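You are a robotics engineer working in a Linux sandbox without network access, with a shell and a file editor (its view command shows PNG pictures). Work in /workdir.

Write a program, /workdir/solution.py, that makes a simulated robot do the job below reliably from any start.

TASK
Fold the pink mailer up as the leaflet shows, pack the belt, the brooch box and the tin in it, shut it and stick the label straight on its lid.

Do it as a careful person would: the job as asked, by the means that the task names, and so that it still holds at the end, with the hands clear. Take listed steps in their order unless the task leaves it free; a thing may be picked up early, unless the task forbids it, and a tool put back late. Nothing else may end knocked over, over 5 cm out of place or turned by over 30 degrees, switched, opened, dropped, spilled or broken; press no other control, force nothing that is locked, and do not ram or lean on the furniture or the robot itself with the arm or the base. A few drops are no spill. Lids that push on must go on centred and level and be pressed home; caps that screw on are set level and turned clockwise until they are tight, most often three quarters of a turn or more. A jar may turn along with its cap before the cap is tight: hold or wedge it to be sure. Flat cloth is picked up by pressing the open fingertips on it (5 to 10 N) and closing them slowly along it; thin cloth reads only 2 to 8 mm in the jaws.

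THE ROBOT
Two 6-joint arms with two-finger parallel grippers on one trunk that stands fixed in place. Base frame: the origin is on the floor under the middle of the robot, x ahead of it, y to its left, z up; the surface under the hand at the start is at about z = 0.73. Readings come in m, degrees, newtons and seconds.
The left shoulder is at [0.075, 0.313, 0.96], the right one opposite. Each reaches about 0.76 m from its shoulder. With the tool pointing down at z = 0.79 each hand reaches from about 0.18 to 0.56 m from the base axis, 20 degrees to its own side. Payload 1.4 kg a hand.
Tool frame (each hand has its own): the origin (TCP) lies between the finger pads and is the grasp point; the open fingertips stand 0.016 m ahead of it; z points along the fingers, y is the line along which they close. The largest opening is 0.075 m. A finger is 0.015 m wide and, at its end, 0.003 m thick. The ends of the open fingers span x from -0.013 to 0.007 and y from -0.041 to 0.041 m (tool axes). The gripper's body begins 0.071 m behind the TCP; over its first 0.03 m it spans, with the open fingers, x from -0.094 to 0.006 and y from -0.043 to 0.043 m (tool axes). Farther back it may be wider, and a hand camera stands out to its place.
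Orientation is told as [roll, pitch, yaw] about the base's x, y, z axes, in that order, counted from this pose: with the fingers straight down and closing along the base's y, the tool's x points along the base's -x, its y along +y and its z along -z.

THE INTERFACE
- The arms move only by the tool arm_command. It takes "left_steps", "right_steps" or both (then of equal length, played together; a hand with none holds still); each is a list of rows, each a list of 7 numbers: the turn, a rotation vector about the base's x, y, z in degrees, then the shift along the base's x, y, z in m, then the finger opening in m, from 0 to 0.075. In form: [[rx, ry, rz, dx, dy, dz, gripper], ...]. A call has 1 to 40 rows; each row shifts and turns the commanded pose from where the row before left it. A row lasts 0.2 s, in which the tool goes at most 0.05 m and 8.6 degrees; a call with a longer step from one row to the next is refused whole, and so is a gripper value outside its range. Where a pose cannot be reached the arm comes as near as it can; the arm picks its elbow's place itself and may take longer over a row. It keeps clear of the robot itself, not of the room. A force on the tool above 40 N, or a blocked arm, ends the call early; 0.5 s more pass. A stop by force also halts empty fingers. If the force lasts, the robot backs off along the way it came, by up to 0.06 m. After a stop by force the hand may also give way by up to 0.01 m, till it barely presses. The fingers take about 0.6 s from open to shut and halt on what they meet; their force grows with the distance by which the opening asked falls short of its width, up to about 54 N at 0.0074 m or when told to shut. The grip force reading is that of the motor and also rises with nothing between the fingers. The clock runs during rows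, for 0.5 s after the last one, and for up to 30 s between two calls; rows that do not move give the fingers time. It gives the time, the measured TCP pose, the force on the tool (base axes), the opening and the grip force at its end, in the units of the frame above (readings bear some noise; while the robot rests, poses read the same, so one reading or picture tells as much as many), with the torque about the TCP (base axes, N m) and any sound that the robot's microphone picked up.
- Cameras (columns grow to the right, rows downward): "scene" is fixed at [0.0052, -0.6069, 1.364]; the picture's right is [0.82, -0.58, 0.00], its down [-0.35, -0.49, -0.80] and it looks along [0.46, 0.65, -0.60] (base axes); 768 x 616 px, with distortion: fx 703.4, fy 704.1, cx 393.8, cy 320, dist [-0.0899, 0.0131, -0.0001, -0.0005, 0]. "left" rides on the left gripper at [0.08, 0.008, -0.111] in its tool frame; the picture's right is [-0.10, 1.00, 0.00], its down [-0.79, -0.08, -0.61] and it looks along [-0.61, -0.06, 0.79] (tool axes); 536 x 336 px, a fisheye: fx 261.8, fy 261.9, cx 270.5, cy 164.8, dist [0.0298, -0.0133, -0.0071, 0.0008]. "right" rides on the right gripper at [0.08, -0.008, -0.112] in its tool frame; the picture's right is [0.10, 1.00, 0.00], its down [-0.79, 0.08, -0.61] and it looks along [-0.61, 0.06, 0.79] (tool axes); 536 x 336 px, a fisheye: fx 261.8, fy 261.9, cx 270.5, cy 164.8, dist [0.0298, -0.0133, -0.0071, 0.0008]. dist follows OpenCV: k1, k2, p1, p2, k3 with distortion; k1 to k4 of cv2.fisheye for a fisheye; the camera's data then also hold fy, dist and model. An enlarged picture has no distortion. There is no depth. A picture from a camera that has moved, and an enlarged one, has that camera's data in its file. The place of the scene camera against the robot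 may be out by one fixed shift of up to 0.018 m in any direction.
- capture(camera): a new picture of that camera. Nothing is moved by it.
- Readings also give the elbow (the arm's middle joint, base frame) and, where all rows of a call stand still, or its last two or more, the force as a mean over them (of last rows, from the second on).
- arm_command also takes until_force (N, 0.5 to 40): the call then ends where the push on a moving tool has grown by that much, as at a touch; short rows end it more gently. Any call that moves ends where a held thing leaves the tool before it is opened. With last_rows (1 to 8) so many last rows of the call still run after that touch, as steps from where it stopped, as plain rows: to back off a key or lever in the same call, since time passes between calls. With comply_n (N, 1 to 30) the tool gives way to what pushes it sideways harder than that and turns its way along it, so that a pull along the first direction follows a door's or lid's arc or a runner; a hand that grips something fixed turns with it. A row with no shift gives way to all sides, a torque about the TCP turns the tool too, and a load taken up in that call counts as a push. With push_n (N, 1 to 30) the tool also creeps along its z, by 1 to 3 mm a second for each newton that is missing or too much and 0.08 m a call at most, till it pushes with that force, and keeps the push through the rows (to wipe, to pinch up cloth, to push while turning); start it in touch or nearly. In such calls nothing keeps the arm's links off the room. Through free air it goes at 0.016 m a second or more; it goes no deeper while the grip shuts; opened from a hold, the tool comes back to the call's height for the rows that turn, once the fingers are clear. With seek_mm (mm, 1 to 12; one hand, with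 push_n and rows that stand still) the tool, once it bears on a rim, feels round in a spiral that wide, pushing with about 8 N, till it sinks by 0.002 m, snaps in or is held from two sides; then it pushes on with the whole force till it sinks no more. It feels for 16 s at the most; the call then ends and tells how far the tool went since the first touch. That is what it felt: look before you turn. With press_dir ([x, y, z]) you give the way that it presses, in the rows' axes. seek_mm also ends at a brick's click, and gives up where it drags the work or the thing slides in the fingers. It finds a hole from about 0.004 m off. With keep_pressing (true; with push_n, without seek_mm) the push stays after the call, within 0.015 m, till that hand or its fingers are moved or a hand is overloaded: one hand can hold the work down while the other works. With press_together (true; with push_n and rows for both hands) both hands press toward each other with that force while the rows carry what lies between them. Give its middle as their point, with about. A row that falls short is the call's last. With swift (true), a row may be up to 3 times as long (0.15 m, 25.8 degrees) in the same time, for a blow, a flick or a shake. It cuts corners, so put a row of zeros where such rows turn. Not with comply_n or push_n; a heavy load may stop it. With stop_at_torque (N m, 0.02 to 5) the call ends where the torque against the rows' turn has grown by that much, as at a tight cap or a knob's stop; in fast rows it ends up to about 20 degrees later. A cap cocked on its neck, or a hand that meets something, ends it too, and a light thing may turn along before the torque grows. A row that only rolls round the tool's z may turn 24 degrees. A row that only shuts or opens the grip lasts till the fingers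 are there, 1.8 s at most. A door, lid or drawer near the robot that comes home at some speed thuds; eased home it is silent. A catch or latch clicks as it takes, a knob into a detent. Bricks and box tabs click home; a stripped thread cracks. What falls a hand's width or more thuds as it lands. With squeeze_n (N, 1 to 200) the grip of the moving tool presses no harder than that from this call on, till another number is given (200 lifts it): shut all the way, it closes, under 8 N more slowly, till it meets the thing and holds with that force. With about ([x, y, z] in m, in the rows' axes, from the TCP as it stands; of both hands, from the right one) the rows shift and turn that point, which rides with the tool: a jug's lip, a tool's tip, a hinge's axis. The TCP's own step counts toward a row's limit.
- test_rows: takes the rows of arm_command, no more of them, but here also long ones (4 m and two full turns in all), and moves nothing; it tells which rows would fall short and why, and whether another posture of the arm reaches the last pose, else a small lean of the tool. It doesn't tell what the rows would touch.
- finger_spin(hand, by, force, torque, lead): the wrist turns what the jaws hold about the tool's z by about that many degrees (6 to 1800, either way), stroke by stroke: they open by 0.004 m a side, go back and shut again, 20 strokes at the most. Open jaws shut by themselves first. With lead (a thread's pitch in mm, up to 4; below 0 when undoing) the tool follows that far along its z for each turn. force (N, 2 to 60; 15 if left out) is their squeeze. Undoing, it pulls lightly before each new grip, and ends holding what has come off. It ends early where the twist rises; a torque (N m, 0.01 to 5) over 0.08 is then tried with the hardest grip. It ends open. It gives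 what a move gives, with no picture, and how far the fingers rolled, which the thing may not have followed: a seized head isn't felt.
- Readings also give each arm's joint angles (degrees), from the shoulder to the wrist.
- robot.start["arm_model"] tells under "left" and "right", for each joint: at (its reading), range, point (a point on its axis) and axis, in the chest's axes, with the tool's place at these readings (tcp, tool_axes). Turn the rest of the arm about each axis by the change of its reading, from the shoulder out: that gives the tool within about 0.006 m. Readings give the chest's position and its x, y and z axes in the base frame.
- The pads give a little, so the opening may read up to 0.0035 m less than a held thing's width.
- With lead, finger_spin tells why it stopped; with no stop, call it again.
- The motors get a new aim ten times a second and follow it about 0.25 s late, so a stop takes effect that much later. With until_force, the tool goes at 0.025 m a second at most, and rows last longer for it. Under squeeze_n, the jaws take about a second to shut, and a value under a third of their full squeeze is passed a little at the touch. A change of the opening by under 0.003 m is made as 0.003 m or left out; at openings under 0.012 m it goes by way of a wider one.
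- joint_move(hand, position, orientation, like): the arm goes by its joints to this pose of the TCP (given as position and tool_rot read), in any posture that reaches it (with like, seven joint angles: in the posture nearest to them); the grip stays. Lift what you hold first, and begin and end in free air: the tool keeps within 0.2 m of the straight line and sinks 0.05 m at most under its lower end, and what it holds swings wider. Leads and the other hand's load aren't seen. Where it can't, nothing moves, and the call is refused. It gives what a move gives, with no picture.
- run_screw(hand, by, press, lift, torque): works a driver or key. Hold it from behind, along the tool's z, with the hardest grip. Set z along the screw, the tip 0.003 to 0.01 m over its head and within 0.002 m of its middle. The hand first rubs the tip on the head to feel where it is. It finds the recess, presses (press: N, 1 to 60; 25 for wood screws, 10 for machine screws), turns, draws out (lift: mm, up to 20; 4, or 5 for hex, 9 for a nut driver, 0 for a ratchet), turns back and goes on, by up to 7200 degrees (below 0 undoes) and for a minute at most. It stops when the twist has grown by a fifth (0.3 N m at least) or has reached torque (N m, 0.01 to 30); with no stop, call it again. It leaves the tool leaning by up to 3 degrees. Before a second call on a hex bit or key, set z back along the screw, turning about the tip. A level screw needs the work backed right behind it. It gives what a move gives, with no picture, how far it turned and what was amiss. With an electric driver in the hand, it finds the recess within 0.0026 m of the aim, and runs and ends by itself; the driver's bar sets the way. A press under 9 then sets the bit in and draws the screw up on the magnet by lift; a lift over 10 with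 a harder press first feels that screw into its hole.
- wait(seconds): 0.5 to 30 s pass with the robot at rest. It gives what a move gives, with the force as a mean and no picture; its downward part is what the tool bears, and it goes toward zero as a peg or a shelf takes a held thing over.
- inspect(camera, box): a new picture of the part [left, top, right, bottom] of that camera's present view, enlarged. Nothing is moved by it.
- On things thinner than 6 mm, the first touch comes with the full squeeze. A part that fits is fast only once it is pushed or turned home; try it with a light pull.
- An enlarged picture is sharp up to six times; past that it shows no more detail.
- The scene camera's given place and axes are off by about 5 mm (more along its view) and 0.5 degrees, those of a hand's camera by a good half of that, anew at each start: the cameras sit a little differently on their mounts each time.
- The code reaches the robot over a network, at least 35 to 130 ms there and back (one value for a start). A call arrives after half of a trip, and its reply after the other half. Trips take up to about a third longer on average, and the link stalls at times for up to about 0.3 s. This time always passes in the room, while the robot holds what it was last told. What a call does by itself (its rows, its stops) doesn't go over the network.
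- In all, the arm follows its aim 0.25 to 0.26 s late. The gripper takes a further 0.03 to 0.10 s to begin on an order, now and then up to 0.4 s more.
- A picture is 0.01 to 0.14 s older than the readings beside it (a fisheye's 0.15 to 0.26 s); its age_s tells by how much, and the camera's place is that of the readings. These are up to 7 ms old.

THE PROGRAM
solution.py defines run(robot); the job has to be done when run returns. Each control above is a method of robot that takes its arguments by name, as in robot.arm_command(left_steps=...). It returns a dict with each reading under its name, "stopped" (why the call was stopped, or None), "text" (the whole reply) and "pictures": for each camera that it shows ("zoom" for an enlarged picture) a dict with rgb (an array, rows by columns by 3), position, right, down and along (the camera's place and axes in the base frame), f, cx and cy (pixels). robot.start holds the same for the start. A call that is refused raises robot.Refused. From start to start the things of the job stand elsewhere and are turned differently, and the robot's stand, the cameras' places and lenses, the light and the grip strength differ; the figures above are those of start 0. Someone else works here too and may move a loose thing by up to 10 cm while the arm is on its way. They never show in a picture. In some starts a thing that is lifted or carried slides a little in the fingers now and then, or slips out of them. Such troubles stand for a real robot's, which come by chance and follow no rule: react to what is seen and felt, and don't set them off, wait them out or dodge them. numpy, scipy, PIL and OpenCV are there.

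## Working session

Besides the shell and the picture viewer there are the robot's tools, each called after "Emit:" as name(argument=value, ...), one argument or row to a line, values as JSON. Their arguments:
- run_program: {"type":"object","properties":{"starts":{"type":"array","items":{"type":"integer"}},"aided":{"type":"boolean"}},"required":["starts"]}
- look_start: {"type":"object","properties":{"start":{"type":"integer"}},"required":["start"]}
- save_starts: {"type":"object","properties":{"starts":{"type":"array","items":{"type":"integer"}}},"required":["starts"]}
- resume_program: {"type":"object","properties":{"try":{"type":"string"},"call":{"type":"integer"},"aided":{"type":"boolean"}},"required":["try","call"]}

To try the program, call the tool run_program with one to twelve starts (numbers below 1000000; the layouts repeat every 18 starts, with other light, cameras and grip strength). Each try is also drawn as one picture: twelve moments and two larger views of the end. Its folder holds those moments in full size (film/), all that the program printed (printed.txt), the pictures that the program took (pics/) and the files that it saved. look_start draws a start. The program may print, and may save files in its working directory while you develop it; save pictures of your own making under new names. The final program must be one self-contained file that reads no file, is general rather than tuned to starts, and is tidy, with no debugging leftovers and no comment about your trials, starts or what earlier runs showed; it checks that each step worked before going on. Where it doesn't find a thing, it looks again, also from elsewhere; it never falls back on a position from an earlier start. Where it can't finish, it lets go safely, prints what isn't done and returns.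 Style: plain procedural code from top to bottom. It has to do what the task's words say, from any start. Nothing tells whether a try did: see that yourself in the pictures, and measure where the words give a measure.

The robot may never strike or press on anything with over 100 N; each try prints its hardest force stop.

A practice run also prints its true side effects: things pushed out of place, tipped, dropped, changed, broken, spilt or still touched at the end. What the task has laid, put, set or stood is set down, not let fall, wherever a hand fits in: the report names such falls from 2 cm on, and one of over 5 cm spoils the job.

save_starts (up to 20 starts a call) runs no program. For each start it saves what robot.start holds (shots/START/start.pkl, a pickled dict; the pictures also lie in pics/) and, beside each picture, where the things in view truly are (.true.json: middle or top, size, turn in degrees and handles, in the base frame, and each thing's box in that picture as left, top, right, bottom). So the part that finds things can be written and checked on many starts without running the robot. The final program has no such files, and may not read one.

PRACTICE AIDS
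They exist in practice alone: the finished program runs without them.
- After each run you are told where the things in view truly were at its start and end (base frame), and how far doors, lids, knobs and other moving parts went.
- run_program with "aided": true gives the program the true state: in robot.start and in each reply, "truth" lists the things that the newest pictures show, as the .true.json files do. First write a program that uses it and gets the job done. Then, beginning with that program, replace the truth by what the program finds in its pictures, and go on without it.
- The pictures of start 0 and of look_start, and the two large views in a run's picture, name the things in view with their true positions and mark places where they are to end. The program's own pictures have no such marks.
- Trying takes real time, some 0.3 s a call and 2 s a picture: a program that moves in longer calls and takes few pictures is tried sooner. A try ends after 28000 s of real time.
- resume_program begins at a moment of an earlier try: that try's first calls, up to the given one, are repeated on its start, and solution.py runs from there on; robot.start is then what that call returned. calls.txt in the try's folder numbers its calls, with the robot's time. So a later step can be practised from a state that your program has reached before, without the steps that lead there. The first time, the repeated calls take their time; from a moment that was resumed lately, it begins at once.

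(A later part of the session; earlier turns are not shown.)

View /workdir/tmp/a.png

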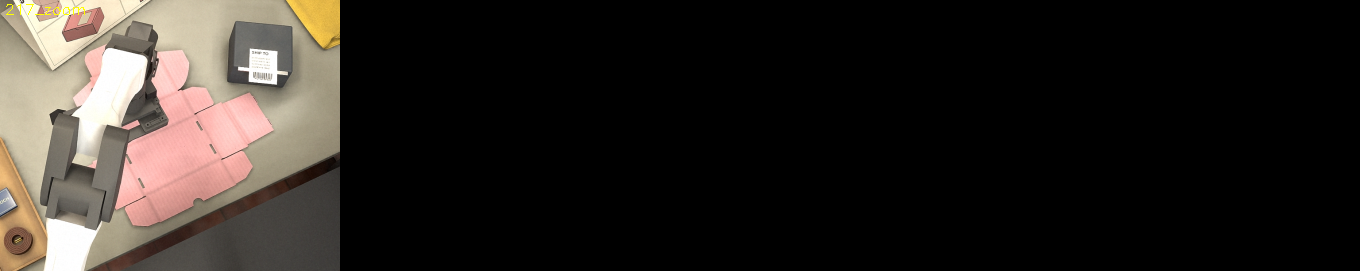

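```bash
cd /workdir && ls && wc -l src/*.py exp.py dev/*.py devwrap.py
```

```text
build.sh
dev
devwrap.py
dry.py
exp.py
lib0.py
mont.py
pics
res.sh
runs
shots
solution.py
src
start0
tmp
vis0.py
  142 src/10_geometry.py
  160 src/20_motion.py
  239 src/30_model.py
  233 src/40_vision.py
   88 src/50_start.py
   98 src/60_moves.py
   69 exp.py
   17 dev/cal.py
   24 dev/cal2.py
   51 dev/devlib.py
   32 dev/dry.py
   11 dev/fr.py
   21 dev/lay.py
   16 dev/ld.py
    5 dev/lib.py
   17 dev/rect.py
   10 dev/rep.py
   35 dev/s_back.py
   27 dev/s_blade.py
   21 dev/s_pry.py
   32 dev/t_ba.py
   14 dev/t_search.py
    9 dev/tips.py
   13 dev/trk.py
   30 devwrap.py
 1414 total
```

```bash
cd /workdir && cat src/00* src/10_geometry.py src/20_motion.py
```

```text
"""Fold a roll-end mailer, pack three things in it, shut it and label it.

Lengths are in millimetres and angles in degrees, except where the robot is spoken to.
The mailer's own frame has its origin on the table under the middle of its base,
X to the right, Y toward the lid and Z up.
"""
import cv2
import numpy as np
from scipy.optimize import least_squares
from scipy.spatial.transform import Rotation

HANDS = ("left", "right")
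UP = np.array([0.0, 0.0, 1.0])
STATE = {}


class Failed(Exception):
    """A step did not work and cannot be mended."""


# ---------------------------------------------------------------- small geometry

def sin(a):
    return np.sin(np.radians(a))


def cos(a):
    return np.cos(np.radians(a))


def vec(*v):
    return np.array(v, float)


def unit(v):
    v = np.asarray(v, float)
    return v / np.linalg.norm(v, axis=-1, keepdims=True)


def cross(a, b):
    return vec(a[1] * b[2] - a[2] * b[1], a[2] * b[0] - a[0] * b[2], a[0] * b[1] - a[1] * b[0])


def skew(v):
    return vec([0, -v[2], v[1]], [v[2], 0, -v[0]], [-v[1], v[0], 0])


def turn(rotvec):
    """Rotation matrix of a rotation vector."""
    angle = np.linalg.norm(rotvec)
    if angle < 1e-9:
        return np.eye(3)
    k = skew(np.asarray(rotvec, float) / angle)
    return np.eye(3) + sin(angle) * k + (1 - cos(angle)) * k @ k


def rotvec(R):
    return np.degrees(Rotation.from_matrix(R).as_rotvec())


def axes(z, x):
    """Tool axes with the fingers along z and the camera's side as near to x as can be."""
    z = unit(z)
    x = unit(np.asarray(x, float) - z * (z @ x))
    return np.array([x, cross(z, x), z]).T


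def wrap(angle, period=360):
    return (angle + period / 2) % period - period / 2


# ---------------------------------------------------------------- the arms' kinematics
# A pose is that of the middle of the fingertips, which stand TIP ahead of the robot's TCP.

TIP = 16.0
SIDE = {"left": -1, "right": 1}
SHOULDER = {"left": vec(60, 300, 960), "right": vec(60, -300, 960)}
UPPER_ARM, FOREARM, WRIST, HAND, ROLL_OFFSET, ELBOW_BEND = 264.0, 252.3, 74.0, 182.1, 44.5, 13.75
JOINT_LOW = vec(-148, -88, ELBOW_BEND, -88, 2, -118)
JOINT_HIGH = vec(173, 118, 175, 88, 178, 118)
STIFFNESS = vec(75, 70, 70, 20, 12, 10) * np.pi / 180      # N m a degree
TOOL_DOWN = np.diag([-1.0, 1.0, -1.0])


def forward(hand, q):
    """Fingertip position, tool axes, joint axes and joint points at the joint angles q."""
    s = SIDE[hand]
    out = vec(cos(s * q[0]), sin(s * q[0]), 0)
    across = vec(-out[1], out[0], 0)
    a1 = 90 - q[1]
    a2 = a1 - q[2] + ELBOW_BEND
    a3 = a2 - q[3] - ELBOW_BEND
    shoulder = SHOULDER[hand] + 20 * out
    elbow = shoulder + UPPER_ARM * (cos(a1) * out + sin(a1) * UP)
    wrist = elbow + FOREARM * (cos(a2) * out + sin(a2) * UP)
    link = cos(a3) * out + sin(a3) * UP
    centre = wrist + WRIST * link
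    k = cross(link, across)
    z = cos(s * (90 - q[4])) * link + sin(s * (90 - q[4])) * across
    x = -cos(s * q[5]) * k - sin(s * q[5]) * cross(z, k)
    return (centre + HAND * z + ROLL_OFFSET * x, np.array([x, cross(z, x), z]).T,
            np.array([s * UP, across, across, across, -s * k, s * z]),
            np.array([SHOULDER[hand], shoulder, elbow, wrist, centre, centre]))


def inverse(hand, p, R):
    """Joint angles for a pose, and how far they keep from their limits (below 0: out of reach)."""
    s = SIDE[hand]
    x, z = R[:, 0], R[:, 2]
    centre = p - HAND * z - ROLL_OFFSET * x - SHOULDER[hand]
    out = unit([centre[0], centre[1], 0])
    across = vec(-out[1], out[0], 0)
    link = unit(z - across * (z @ across))
    wrist = centre - WRIST * link
    r, h = wrist @ out - 20, wrist[2]
    span = np.hypot(r, h)
    bend = np.arccos(np.clip((UPPER_ARM ** 2 + span ** 2 - FOREARM ** 2) / (2 * UPPER_ARM * span), -1, 1))
    a1 = np.degrees(np.arctan2(h, r) + bend)
    a2 = np.degrees(np.arctan2(h - UPPER_ARM * sin(a1), r - UPPER_ARM * cos(a1)))
    a3 = np.degrees(np.arctan2(link[2], link @ out))
    k = cross(link, across)
    q = vec(s * np.degrees(np.arctan2(out[1], out[0])), 90 - a1, a1 - a2 + ELBOW_BEND, wrap(a2 - a3 - ELBOW_BEND),
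            90 - s * np.degrees(np.arcsin(np.clip(z @ across, -1, 1))),
            s * np.degrees(np.arctan2(-x @ cross(z, k), -x @ k)))
    margin = min((q - JOINT_LOW).min(), (JOINT_HIGH - q).min(), UPPER_ARM + FOREARM - span)
    return q, margin


def jacobian(hand, q, point=None):
    """Shift (mm) and turn (degrees) of a point on the tool for a degree of each joint."""
    p, _, joint_axes, points = forward(hand, q)
    levers = (p if point is None else point) - points
    return np.vstack([np.radians(np.cross(joint_axes, levers)).T, joint_axes.T])


def gravity_torque(hand, q):
    """Rough torque (N m) that the arm's own weight puts on each joint."""
    _, R, joint_axes, points = forward(hand, q)
    centres = np.array([points[0], points[1:3].mean(0), points[2:4].mean(0), points[3:5].mean(0), points[4],
                        points[4] + 70 * R[:, 2] + 10 * R[:, 0]])
    weights = 9.81 * vec(0, 1.2, 1.0, 0.45, 0.35, 0.7)
    return vec(*[cross(weights[j:] @ (centres[j:] - points[j]), -UP) @ joint_axes[j] / 1000 for j in range(6)])


# ---------------------------------------------------------------- moving the arms
# Paths are planned for the true fingertips. The commands differ from them by the calibrated
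# errors of the joints, by what the soft joints need to push with a given force, and by their friction.

ARM = {}
# Rows: the joints' offsets, their sag for each N m, and the shift and turn of the camera on its mount.
USUAL_ERRORS = np.array([[0] * 6, [0, 0.06, 0.07, 0.45, 0.4, 0], [0] * 6], float)
ERROR_SPREAD = np.array([[2] * 6, [0, 0.03, 0.05, 0.2, 0.2, 0], [3, 3, 3, 0.3, 0.3, 0.3]])
FLEX = vec(0.06, 0.06, 0.07, 0.45, 0.4, 0.4)             # degrees a N m by which the links give, unseen by the motors
FRICTION = vec(0.2, 0.45, 0.4, 0.35, 0.25, 0.25)       # degrees by which a joint trails its command


def start_arms(robot):
    STATE.update(robot=robot, reply=robot.start)
    for hand in HANDS:
        ARM[hand] = dict(zip(("offset", "sag", "mount"), USUAL_ERRORS))
        restart_arm(hand, 1000 * robot.start[hand + "_finger_gap"])


def pose(p, R, gap=0.0, force=(0, 0, 0), finger=0):
    """A waypoint. With finger +1 or -1, p is the end of that finger's pad instead of the middle."""
    return dict(p=np.asarray(p, float) - finger * gap / 2 * R[:, 1], R=R, gap=float(gap),
                force=np.asarray(force, float), finger=finger)


def read_pose(hand):
    reply = STATE["reply"]
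    R = Rotation.from_euler("xyz", reply[hand + "_tool_rot"], degrees=True).as_matrix() @ TOOL_DOWN
    return 1000 * vec(*reply[hand + "_position"]) + TIP * R[:, 2], R


def read_joints(hand):
    return inverse(hand, *read_pose(hand))[0]


def joint_error(hand, q, load=0.0):
    """By how much the joints truly stand off their readings, while they push with these torques."""
    return ARM[hand]["offset"] + ARM[hand]["sag"] * gravity_torque(hand, q) - FLEX * load


def true_pose(hand):
    q = read_joints(hand)
    return forward(hand, q + joint_error(hand, q, ARM[hand]["load"]))[:2]


def read_gap(hand):
    return 1000 * STATE["reply"][hand + "_finger_gap"]


def restart_arm(hand, gap):
    """Take the pose that the arm reads as the one it is commanded to, as after a stop."""
    ARM[hand].update(command=read_pose(hand), q=read_joints(hand), drift=np.zeros(6), trim=np.zeros(6), load=0.0)
    ARM[hand]["aim"] = pose(*true_pose(hand), min(gap, 75))


def between(a, b, t):
    w = {k: a[k] + t * (b[k] - a[k]) for k in ("p", "gap", "force", "finger")}
    return {**b, **w, "R": turn(t * rotvec(b["R"] @ a["R"].T)) @ a["R"]}


def push_torque(hand, q, way):
    """The joints' torques for a waypoint's force; less if the arm would lag so far as to count as blocked."""
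    contact = way["p"] + way["finger"] * way["gap"] / 2 * way["R"][:, 1]
    torque = np.degrees(jacobian(hand, q, contact)[:3].T @ way["force"]) / 1000
    return torque / max(1, np.abs(torque / STIFFNESS).max() / 7.5)


def as_commanded(hand, way):
    """The pose that the robot is told for a waypoint, which is the one that its own guard looks at."""
    q = inverse(hand, way["p"], way["R"])[0]
    torque = push_torque(hand, q, way)
    return pose(*forward(hand, q - joint_error(hand, q, torque) + torque / STIFFNESS)[:2], way["gap"])


def rows_to(hand, way):
    """The rows of arm_command that take a hand to one waypoint close by."""
    arm = ARM[hand]
    q, margin = inverse(hand, way["p"], way["R"])
    if margin < 0:
        raise Failed(f"a place is out of the {hand} arm's reach")
    torque = push_torque(hand, q, way)
    q = q - joint_error(hand, q, torque)
    arm["drift"] = np.clip(arm["drift"] + (q - arm["q"]) / 0.25, -1, 1)
    arm["trim"] = arm["trim"] * np.exp(-np.abs(q - arm["q"]) / 3)
    p, R = forward(hand, q + torque / STIFFNESS + FRICTION * arm["drift"] + arm["trim"])[:2]
    p0, R0 = arm["command"]
    shift = (p - TIP * R[:, 2]) - (p0 - TIP * R0[:, 2])
    arm.update(command=(p, R), aim=way, q=q, load=torque)
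    return [*rotvec(R @ R0.T), *(shift / 1000), float(np.clip(way.get("shut", way["gap"]), 0, 75)) / 1000]


def send(rows, **options):
    """Play rows; those that are too long for the robot are split."""
    plan = {hand: [] for hand in rows}
    for step in zip(*rows.values()):
        parts = int(max(max(np.linalg.norm(r[:3]) / 8.4, np.linalg.norm(r[3:6]) / 0.048) for r in step)) + 1
        for hand, r in zip(rows, step):
            plan[hand] += [[float(v) / parts for v in r[:6]] + [r[6]]] * parts
    count = len(next(iter(plan.values())))
    for first in range(0, count, 40):
        steps = {hand + "_steps": r[first:first + 40] for hand, r in plan.items()}
        verdict = STATE["robot"].test_rows(**steps)["text"]
        if "fall short" in verdict:
            note("SHORT", verdict)  #dev
            raise Failed("the arms cannot make a move: " + verdict)
        STATE["reply"] = STATE["robot"].arm_command(**steps, **options)
        if STATE["reply"]["stopped"]:
            note("STOP", STATE["reply"]["stopped"])  #dev
            for hand in rows:
                restart_arm(hand, ARM[hand]["aim"]["gap"])
            return False
    return True


def move(paths, speed=20.0, spin=6.0, push=4.0, rest=1, **options):
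    """Lead one hand or both through waypoints, at so many mm, degrees and newtons a row. False if stopped."""
    paths = {hand: [ARM[hand]["aim"]] + (path if isinstance(path, list) else [path]) for hand, path in paths.items()}
    longest = max(map(len, paths.values()))
    paths = {hand: path + path[-1:] * (longest - len(path)) for hand, path in paths.items()}
    rows = {hand: [] for hand in paths}
    for i in range(1, longest):
        count = max(max(np.linalg.norm(path[i]["p"] - path[i - 1]["p"]) / speed,
                        np.linalg.norm(rotvec(path[i]["R"] @ path[i - 1]["R"].T)) / spin,
                        np.linalg.norm(path[i]["force"] - path[i - 1]["force"]) / push,
                        abs(path[i]["gap"] - path[i - 1]["gap"]) / 25) for path in paths.values())
        count = max(1, int(np.ceil(count - 1e-6)))
        for hand, path in paths.items():
            rows[hand] += [rows_to(hand, between(path[i - 1], path[i], (k + 1) / count)) for k in range(count)]
    for hand in rows:
        rows[hand] += [[0.0] * 6 + rows[hand][-1][6:]] * rest
    return send(rows, **options)


def jump(hand, way):
    """Go by the joints to a pose in free air; this also tells the robot the exact command."""
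    q = inverse(hand, way["p"], way["R"])[0]
    q = q - joint_error(hand, q)
    p, R = forward(hand, q)[:2]
    STATE["reply"] = STATE["robot"].joint_move(
        hand=hand, position=[float(v) for v in (p - TIP * R[:, 2]) / 1000],
        orientation=[float(v) for v in Rotation.from_matrix(R @ TOOL_DOWN).as_euler("xyz", degrees=True)],
        like=[float(v) for v in np.insert(q, 2, 0)])
    ARM[hand].update(command=(p, R), aim=dict(way, gap=ARM[hand]["aim"]["gap"]), q=q, drift=np.zeros(6), trim=np.zeros(6))


def settle(hand, tolerance=1.0):
    """In free air, nudge the joints until the fingertips are where they are meant to be."""
    arm = ARM[hand]
    for _ in range(4):
        lag = arm["q"] - read_joints(hand)
        slope = jacobian(hand, arm["q"])[:3]
        if np.linalg.norm(slope @ lag) < tolerance:
            break
        large = np.linalg.norm(slope * lag, axis=0) > tolerance / 2
        arm["trim"] = arm["trim"] + np.where(large & (lag * arm["drift"] > 0), lag, 0)
        arm["drift"] = np.where(large, np.sign(lag), arm["drift"])
        send({hand: [rows_to(hand, arm["aim"])]})
    note("settle", hand, _, jacobian(hand, arm["q"])[:3] @ (arm["q"] - read_joints(hand)))  #devcat: 'src/00*': No such file or directory
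```

```bash
cd /workdir && cat src/30_model.py src/60_moves.py exp.py
```

```text
# ---------------------------------------------------------------- the mailer as hinged panels

CARD = 3.0
TABLE = 730.0
MAILER = dict(place=vec(380, -60, TABLE), yaw=-90.0, folds={})


def circle(x, y, radius, first, last, count):
    return [(x + radius * cos(a), y + radius * sin(a)) for a in np.linspace(first, last, count)]


def mirror(points, sx=1, sy=1):
    """Mirrored points, still anticlockwise."""
    return [(sx * x, sy * y) for x, y in points][::sx * sy]


def edge_samples(lines):
    """Points (x, y, dx, dy) about 4 mm apart along the lines."""
    samples = []
    for line in lines:
        for a, b in zip(np.array(line[:-1], float), np.array(line[1:], float)):
            count = max(1, round(np.linalg.norm(b - a) / 4))
            samples += [[*(a + (b - a) * (i + 0.5) / count), *unit(b - a)] for i in range(count)]
    return np.array(samples).reshape(-1, 4)


def blank_panels():
    """Each panel's parent, crease, outline and cut edges on the flat blank."""
    panels = {}

    def add(name, parent, crease, outline, cuts):
        panels[name] = dict(parent=parent, crease=vec(*crease, 0), outline=np.array(outline, float),
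                            out=np.sign(vec(*crease, 0)), cuts=edge_samples(cuts))

    slot = [(79.3, 16.8), (79.3, 39.5), (84.3, 39.5), (84.3, 16.8), (79.3, 16.8)]
    rim = [(-85, -114.7), *circle(0, -114.7, 11, 180, 0, 7), (85, -114.7)]
    tuck = [(72.5, 218.5), *circle(52, 253, 20.5, 0, 90, 5)]
    tuck += mirror(tuck, -1)
    ear = [(85, 57), (130.5, 57), (134.3, 61.5), (134.3, 96.8), (109.5, 111.2), (85, 112.4)]
    wing = [(77.5, 117.5), (85, 118.7), (96.7, 124.4), (109.5, 135.4), (120.3, 148.7), (128.6, 162), (128.6, 194),
            (77.5, 212.4)]
    outer = [(88, -55.3), (149.5, -55.3), (149.5, 55.3), (88, 55.3)]
    inner = [(156.5, -51), (214.5, -48.2), (214.5, 48.2), (156.5, 51)]
    add("base", None, (0, 0), [(-88, -54), (88, -54), (88, 54), (-88, 54)],
        [mirror(slot, sx, sy) for sx in (1, -1) for sy in (1, -1)])
    add("front wall", "base", (0, -54), [(-85, -54), *rim, (85, -54)], [rim])
    add("back wall", "base", (0, 54), [(85, 54), (85, 115), (-85, 115), (-85, 54)], [])
    add("lid", "back wall", (0, 115), [(77.5, 115), (77.5, 218.5), (-77.5, 218.5), (-77.5, 115)], [])
    add("tuck", "lid", (0, 218.5), tuck, [tuck])
    for side, s in SIDE.items():
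        add(side + " front ear", "front wall", (85 * s, 0), mirror(ear, s, -1), [mirror(ear, s, -1)])
        add(side + " back ear", "back wall", (85 * s, 0), mirror(ear, s), [mirror(ear, s)])
        add(side + " lid wing", "lid", (77.5 * s, 0), mirror(wing, s), [mirror(wing, s)])
        add(side + " outer wall", "base", (88 * s, 0), mirror(outer, s),
            [mirror([(95, -55.3), outer[1]], s, sy) for sy in (1, -1)])
        add(side + " wall top", side + " outer wall", (149.5 * s, 0),
            mirror([(149.5, -51), inner[0], inner[3], (149.5, 51)], s), [])
        add(side + " inner wall", side + " wall top", (156.5 * s, 0), mirror(inner, s),
            [mirror(inner[:2] + [(214.5, -39)], s, sy) for sy in (1, -1)] + [mirror([(214.5, -16), (214.5, 16)], s)])
    return panels


PANELS = blank_panels()


def panel_frames(mailer):
    """For each panel (R, t): a point of the flat blank's middle plane lies at R @ point + t."""
    frames = {"base": (turn(mailer["yaw"] * UP), mailer["place"] + CARD / 2 * UP)}
    for name, panel in PANELS.items():
        if panel["parent"]:
            R0, t0 = frames[panel["parent"]]
            R = turn(cross(panel["out"], UP) * mailer["folds"].get(name, 0))
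            frames[name] = (R0 @ R, t0 + R0 @ (panel["crease"] - R @ panel["crease"]))
    return frames


def within(outline, points):
    a, b = outline, np.roll(outline, -1, 0)
    x, y = points[:, :1], points[:, 1:2]
    crossing = x < (b[:, 0] - a[:, 0]) * (y - a[:, 1]) / (b[:, 1] - a[:, 1] + 1e-9) + a[:, 0]
    return (((a[:, 1] > y) != (b[:, 1] > y)) & crossing).sum(1) % 2 == 1


def first_hit(frames, eye, points):
    """Where the rays from the eye first meet card: 1 at the points themselves, infinite if nowhere."""
    nearest = np.full(len(points), np.inf)
    for name, (R, t) in frames.items():
        e, q = (eye - t) @ R, (points - t) @ R
        along = (np.sign(e[2]) * CARD / 2 - e[2]) / (q[:, 2] - e[2] + 1e-9)
        met = (along > 0) & within(PANELS[name]["outline"], e + along[:, None] * (q - e))
        nearest = np.where(met, np.minimum(along, nearest), nearest)
    return nearest


def on_mailer(*point):
    return MAILER["place"] + along_mailer(*point)


def along_mailer(*direction):
    return turn(MAILER["yaw"] * UP) @ vec(*direction)


def in_mailer(point):
    return (point - MAILER["place"]) @ turn(MAILER["yaw"] * UP)


# ---------------------------------------------------------------- room for the hands

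def gripper_balls():
    """Rows (x, y, z, radius, finger) that roughly fill the shut gripper, from its fingertips."""
    balls = []
    for z, half in ((-3, 1.6), (-10, 2.3), (-19, 3.4), (-30, 5), (-42, 7.5), (-55, 10.5), (-70, 13.5)):
        far = np.interp(-z, (0, 51, 71), (-6, -55, -94))
        for x in np.linspace(6 - half, far + half, 2 + int((6 - far) / 18)):
            balls += [(x, s * half, z, half, s) for s in (1, -1)]
    balls += [(x, y, -102, 17, 0) for x in (-9, -33, -56, -79) for y in (-27, 0, 27)]
    balls += [(-ROLL_OFFSET, 0, z, 36, 0) for z in (-130, -155, -182)]
    balls += [(x, 0, -140, 12, 0) for x in (5, 30, 55)] + [(84, 0, -135, 24, 0)]
    return np.array(balls)


GRIPPER = gripper_balls()
BEHIND_FINGERS = np.r_[GRIPPER[:, 2] < -50, [True] * 5]
ROOM = {"robot": (vec(0, 0, 870), 0.0, vec(145, 480, 28))}      # boxes: middle, yaw, half size


def arm_balls(hand, way):
    """Middles and radii of balls round the gripper, the wrist and the forearm."""
    local = GRIPPER[:, :3] + np.outer(GRIPPER[:, 4], (0, way["gap"] / 2, 0))
    elbow, wrist, centre = forward(hand, inverse(hand, way["p"], way["R"])[0])[3][2:5]
    links = [(wrist + centre) / 2] + [wrist + t * (elbow - wrist) for t in (0, 0.2, 0.4, 0.6)]
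    return np.vstack([way["p"] + local @ way["R"].T, links]), np.r_[GRIPPER[:, 3], [42] * len(links)]


def box_distance(box, points):
    middle, yaw, half = box
    return np.linalg.norm(np.maximum(np.abs((points - middle) @ turn(yaw * UP)) - half, 0), axis=1)


def room_clearance(balls):
    return min((box_distance(box, balls[0]) - balls[1]).min() for box in ROOM.values())


def hand_clearance(a, b):
    return (np.linalg.norm(a[0][:, None] - b[0], axis=2) - a[1][:, None] - b[1]).min()


def card_clearance(balls, frames):
    middles, radii = balls
    least = (middles[:, 2] - MAILER["place"][2] - radii).min()
    for name, (R, t) in frames.items():
        outline, local = PANELS[name]["outline"], (middles - t) @ R
        aside = np.maximum(np.maximum(outline.min(0) - local[:, :2], local[:, :2] - outline.max(0)), 0)
        least = min(least, (np.hypot(np.linalg.norm(aside, axis=1), local[:, 2]) - radii).min() - CARD / 2)
    return least


def other(hand):
    return HANDS[1 - HANDS.index(hand)]


def clearance(hand, way, frames):
    """How far an arm keeps from the table, the mailer, the things about and the other arm."""
    balls, beside = arm_balls(hand, way), ARM[other(hand)]
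    told = arm_balls(other(hand), pose(*beside["command"], beside["aim"]["gap"]))
    return min(card_clearance(balls, frames), room_clearance(balls), hand_clearance(balls, told) - 5,
               hand_clearance(balls, arm_balls(other(hand), beside["aim"])) - 10)


def folded(**changes):
    """The panels' frames if some of the folds, named with _ for a space, were changed."""
    return panel_frames({**MAILER, "folds": {**MAILER["folds"], **{k.replace("_", " "): v for k, v in changes.items()}}})


def roomiest(hand, options, beside=(), shapes=(), enough=15):
    """Of several paths, the first with enough room, or else the one with the most.

    Room is kept from the joints' limits, the things about, the other hand's path beside it
    and, but for the fingers, from the mailer in the given shapes.
    """
    others = [(arm_balls(other(hand), way), arm_balls(other(hand), as_commanded(other(hand), way))) for way in beside]
    best, most = None, 0
    for path in options:
        room = np.inf
        for way in path:
            room = min(room, 2 * inverse(hand, way["p"], way["R"])[1] - 4)
            if room > most:
                order = as_commanded(hand, way)
                balls, told = arm_balls(hand, way), arm_balls(hand, order)
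                body = tuple(values[BEHIND_FINGERS] for values in balls)
                room = min(room, 2 * inverse(hand, order["p"], order["R"])[1] - 4, room_clearance(balls),
                           (box_distance(ROOM["robot"], told[0]) - told[1]).min(),
                           *(card_clearance(body, frames) for frames in shapes),
                           *(min(hand_clearance(balls, a) - 8, hand_clearance(told, b)) for a, b in others))
        if room >= enough:
            return path
        if room > most:
            best, most = path, room
    note("tight", hand, most)  #dev
    if best is None:
        raise Failed(f"there is no room for the {hand} hand to work")
    return best


def home(hand, gap=0.0):
    return pose(vec(250, -380 * SIDE[hand], 940), TOOL_DOWN, gap)


def joint_path(hand, corners, gap):
    ways = []
    for a, b in zip(corners[:-1], corners[1:]):
        count = int(np.abs((b - a) / vec(4, 4, 4, 7, 7, 8)).max()) + 1
        ways += [pose(*forward(hand, a + (b - a) * (i + 1) / count)[:2], gap) for i in range(count)]
    return ways


def travel(hand, goal, rest=1):
    """Go through free air to a pose, by a detour if the straight way in the joints is not clear."""
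    start = ARM[hand]["aim"]
    (first, _), (last, margin), (away, _) = (inverse(hand, w["p"], w["R"]) for w in (start, goal, home(hand)))
    if margin < 0:
        raise Failed(f"a place is out of the {hand} arm's reach")
    frames = panel_frames(MAILER)
    ends = [(w["p"], min(clearance(hand, w, frames), 25) - 3) for w in (start, goal)]
    chance = np.random.default_rng(0)
    for attempt in range(120):
        pull = min(attempt / 16, 1)
        vias = [q + pull * chance.uniform(0, 1) * (away - q) * (1, 1, 1, 1, 1, chance.uniform(0, 1))
                + pull * chance.normal(0, 8, 6) for q in (first, last)]
        vias = [np.clip(q, JOINT_LOW + 3, JOINT_HIGH - 3) for q in vias] if attempt else []
        ways = joint_path(hand, [first, *vias, last], goal["gap"])
        if all(clearance(hand, w, frames) > min(22, *(c + 0.15 * np.linalg.norm(w["p"] - p) for p, c in ends))
               for w in ways):
            if not move({hand: ways}, speed=45, spin=8.3, rest=rest):
                raise Failed(f"the {hand} arm met something on its way")
            return
    raise Failed(f"there is no free way for the {hand} arm")


# ---------------------------------------------------------------- ways of handling the card

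def tool(z, x):
    """Tool axes from directions in the mailer's frame."""
    return axes(along_mailer(*z), along_mailer(*x))


def slanted(tilt, heading, roll=0.0):
    """Tool axes that point down and, by the tilt, along a heading in the mailer's frame (0 is X, 90 is Y)."""
    out = vec(cos(heading), sin(heading), 0)
    R = tool(sin(tilt) * out - cos(tilt) * UP, -out)
    return turn(roll * R[:, 2]) @ R


def overhang(R, thickness=3.0):
    """How far the lowest corner of a fingertip lies under the middle of its end."""
    return 4.0 * abs(R[2, 0]) + thickness * abs(R[2, 1])


def shifted(way, shift=(0, 0, 0), **changes):
    return {**way, "p": way["p"] + shift, **changes}


def press_on(hand, way, force):
    """Bring the fingertips down on a place and press on it."""
    travel(hand, shifted(way, 20 * UP - 15 * way["R"][:, 2]), rest=0)
    if not move({hand: [shifted(way, 6 * UP), shifted(way, -UP), shifted(way, force=-force * UP)]}, speed=7):
        raise Failed(f"the {hand} hand could not hold the mailer down")
    show(hand, "press")  #dev


def hold_down(hand, x, y, R, gap=0.0, force=16.0, height=CARD):
    press_on(hand, pose(on_mailer(x, y, height + overhang(R)), R, gap), force)


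def let_go(hand, rise=30):
    way = shifted(ARM[hand]["aim"], force=np.zeros(3))
    move({hand: [way, shifted(way, 8 * UP), shifted(way, rise * UP - 15 * way["R"][:, 2])]}, speed=10, rest=0)


def holds(hand, spots, force=18.0):
    """Ways to press the mailer down with the shut fingertips at any of some spots."""
    for tilt in (30, 42, 54):
        for swing in (0, 20, -20, 40, -40, 60):
            for roll in (0, 45, -45, 90, -90):
                for x, y in spots:
                    point = on_mailer(x, y, CARD)
                    R = leaning(hand, point, tilt, roll * SIDE[hand], swing * SIDE[hand])
                    yield [pose(point + overhang(R) * UP, R, force=-force * UP)]


def hold(hand, spots, beside, shapes=(), force=18.0):
    """Hold the mailer down, out of the way of what the other hand is to do."""
    way = roomiest(hand, holds(hand, spots, force), beside, [folded(), *shapes])[0]
    press_on(hand, shifted(way, force=np.zeros(3)), force)


def hook_path(panel, point, normal, side, top, away=4.0, tilt=4.0, grip=8.0, down=6.0):
    """A finger's pad lands beside a flat panel's edge, presses on the edge and carries it round the crease."""
    crease, hinge = on_mailer(*PANELS[panel]["crease"]), along_mailer(*cross(PANELS[panel]["out"], UP))
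    point, normal = on_mailer(*point, 0), along_mailer(*unit(normal), 0)
    R = axes(-cos(tilt) * UP - sin(tilt) * normal, side * cross(normal, UP))

    def at(angle, away=0.0, lift=0.0, inward=0.0, down=0.0):
        swing = turn(angle * hinge)
        return pose(crease + swing @ (point - crease + away * normal) + lift * UP, R, 75,
                    -inward * swing @ normal - down * UP, int(np.sign(normal @ R[:, 1])))

    return [at(0, away, 25), at(0, away, 5), at(0, away, -1), at(0, away, down=down),
            at(0, inward=grip + down, down=down), *(at(angle, inward=grip) for angle in np.arange(0, top + 1, 3.0))]


def hook_up(hand, panel, point, normal, top, spots, **how):
    """Raise a flat panel with one hand while the other holds the mailer down at one of the spots."""
    path = roomiest(hand, [hook_path(panel, point, normal, side, top, **how) for side in (1, -1)])
    hold(other(hand), spots, path[:1] + path[4::4] + path[-1:])
    normal = along_mailer(*unit(normal), 0)
    for _ in range(2):
        travel(hand, path[0], rest=0)
        move({hand: path[1]}, speed=8)
        settle(hand)
        move({hand: path[2:4]}, speed=3)
        show(hand, "land", path[0]["finger"])  #dev
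        move({hand: path[4]}, speed=2)
        show(hand, "pressed", path[0]["finger"])  #dev
        move({hand: path[5:8]}, speed=4)
        tipzoom(hand,path[0]["finger"],24); show(hand, "lifted", path[0]["finger"])  #dev
        move({hand: path[8:]}, speed=4)
        show(hand, "top", path[0]["finger"])  #dev
        caught = (true_pose(hand)[0] - path[-1]["p"]) @ unit(path[-1]["force"]) < 10
        way = shifted(path[-1], force=np.zeros(3))
        move({hand: [way, shifted(way, 25 * normal + 5 * UP), shifted(way, 25 * normal + 40 * UP)]}, speed=10)
        if caught:
            break
        note("slipped")  #dev
    let_go(other(hand))
def land(hand,way,force):
    free=shifted(way,force=np.zeros(3))
    move({hand:shifted(free,5*UP)},speed=8,rest=0)
    ok=move({hand:[shifted(free,-1.5*UP),shifted(free,force=-4*UP)]},speed=1.5,push=1,rest=0)
    return move({hand:shifted(way,force=-force*UP)},push=3)
def press_on(hand, way, force):
    travel(hand, shifted(way, 20 * UP - 15 * way["R"][:, 2]), rest=0)
    land(hand,way,force); show(hand,'press')
def pry_path(point,normal,side,top,chord,away=4.0,down=16.0,lean=4.0):
    point,normal=on_mailer(*point,0),along_mailer(*unit(normal),0)
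    R=axes(-cos(2.3)*UP-sin(2.3)*normal,side*cross(normal,UP))
    A=-int(np.sign(normal@R[:,1])); heel=point+(away-75)*normal+CARD*UP; hinge=cross(normal,UP)
    def at(lift=0,gap=75,F=0,H=0,share=1,angle=0,**k):
        return dict(pose(heel+lift*UP,turn(angle*hinge)@R,gap,-F*UP-H*normal,A),finger=A*share,**k)
    g=75-away
    return [at(25),at(5),at(share=0.3),at(gap=g,F=down,H=lean,share=0.3,shut=chord-6),*(at(gap=g-a/12,F=down+2+a/4,H=lean,angle=a,shut=chord-6) for a in np.arange(0,top+1,4.0))],A
def pry(hand,point,normal,chord,top=28,squeeze=12,**how):
    opts=[pry_path(point,normal,s,top,chord,**how) for s in (1,-1)]
    path=roomiest(hand,[o[0] for o in opts])
    A=[o[1] for o in opts if o[0] is path][0]
    travel(hand,path[0],rest=0); move({hand:path[1]},speed=8); settle(hand)
    land(hand,path[2],16); show(hand,'land',-A)
    move({hand:path[3]},speed=2,rest=4,squeeze_n=squeeze); show(hand,f'shut {read_gap(hand):.1f}',-A)
    move({hand:path[4:]},spin=3); snap(hand); show(hand,f'up {read_gap(hand):.1f}',-A)
    ok=read_gap(hand)>chord-2
    w=shifted(path[-1],shut=75); u=shifted(w,force=np.zeros(3))
    move({hand:[w,w,u,shifted(u,8*UP),dict(path[0],p=path[0]['p']+top*0.7*UP)]},speed=8,push=6,squeeze_n=200)
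    return ok
def blade(p,psi,s):
    return tool((-s*cos(p)*cos(psi),cos(p)*sin(psi),-sin(p)),(0,-1,0))
def back_path(s,p,psi,p1,psi1,r1):
    def at(th,X,F=0.7):
        r=np.interp(th,(0,120,160),(184,184,r1)); R=blade(np.interp(th,(50,130),(p,p1)),np.interp(th,(50,130),(psi,psi1)),s)
        return pose(on_mailer(s*X,54+r*cos(th),max(6,r*sin(th))),R,0,F*along_mailer(0,-sin(th),cos(th)))
    w=at(0,95,F=0)
    return [shifted(w,30*UP),w,at(0,56,F=0),at(10,54),at(20,50)]+[at(th,45) for th in np.arange(30,161,10)]
def holds(hand,spots,force):
    for gap in (60,0):
        for tilt in (20,32,8,44):
            for swing in (0,25,-25,50,-50,75,-75,100):
                for x,y in spots:
                    point=on_mailer(x,y,CARD); R=leaning(hand,point,tilt,0,swing*SIDE[hand])
                    yield [pose(point+overhang(R)*UP,R,gap,-force*UP)]
def raise_back(hand):
    s=SIDE[hand]; o=other(hand)
    path=roomiest(hand,[back_path(s,p,psi,p1,psi1,r1) for r1 in (150,125,105) for p in (24,28,32) for psi in (15,25,35) for p1,psi1 in ((55,0),(50,15),(65,15))],enough=8)
    hold(o,[(0,-10),(-s*30,-15)],path[:13:3],[folded(back_wall=a) for a in (70,100)],force=14)
    travel(hand,path[0],rest=0); move({hand:path[1]},speed=6); settle(hand)
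    move({hand:path[2]},speed=4); show(hand,'under')
    move({hand:path[3:13]},speed=10); closeup(); show(hand,'first')
    move({hand:[shifted(w,force=np.zeros(3)) for w in path[12:5:-1]]},speed=12); closeup(); show(hand,'eased')
    let_go(o); MAILER['folds']['back wall']=50
    hold(o,[(-s*170,0),(-s*150,0)],path[6::3]+path[-1:],[folded(back_wall=a) for a in (70,90,110,125,140,160)],force=16)
    for a,b in((7,12),(12,16),(16,19)):
        move({hand:path[a:b]},speed=10); closeup(); show(hand,f'sweep {STATE["reply"][hand+"_wrist_force"]}')
    pause(15); closeup(); show(hand,'dwelt')
    back=[shifted(w,force=np.zeros(3)) for w in path[:8:-1]]
    move({hand:back+[shifted(back[-1],along_mailer(s*70,0,20))]},speed=12); closeup(); show(hand,'return')
    let_go(o); MAILER['folds']['back wall']=85
    travel(o,home(o))
L,Rr='left','right'
def s_cal(): calibrate(); sync()
def s_pryback():
    for i in range(3):
        ok=pry(L,(-99,111.6),(0,1),58,28 if i else 20); sync()
        if ok and i: break
def s_back():
    ROOM['feeder']=(vec(453,-326,767),-121,vec(62,62,40)); raise_back(L); travel(L,home(L)); sync()
STEPS=[s_cal,s_pryback,s_back]
```

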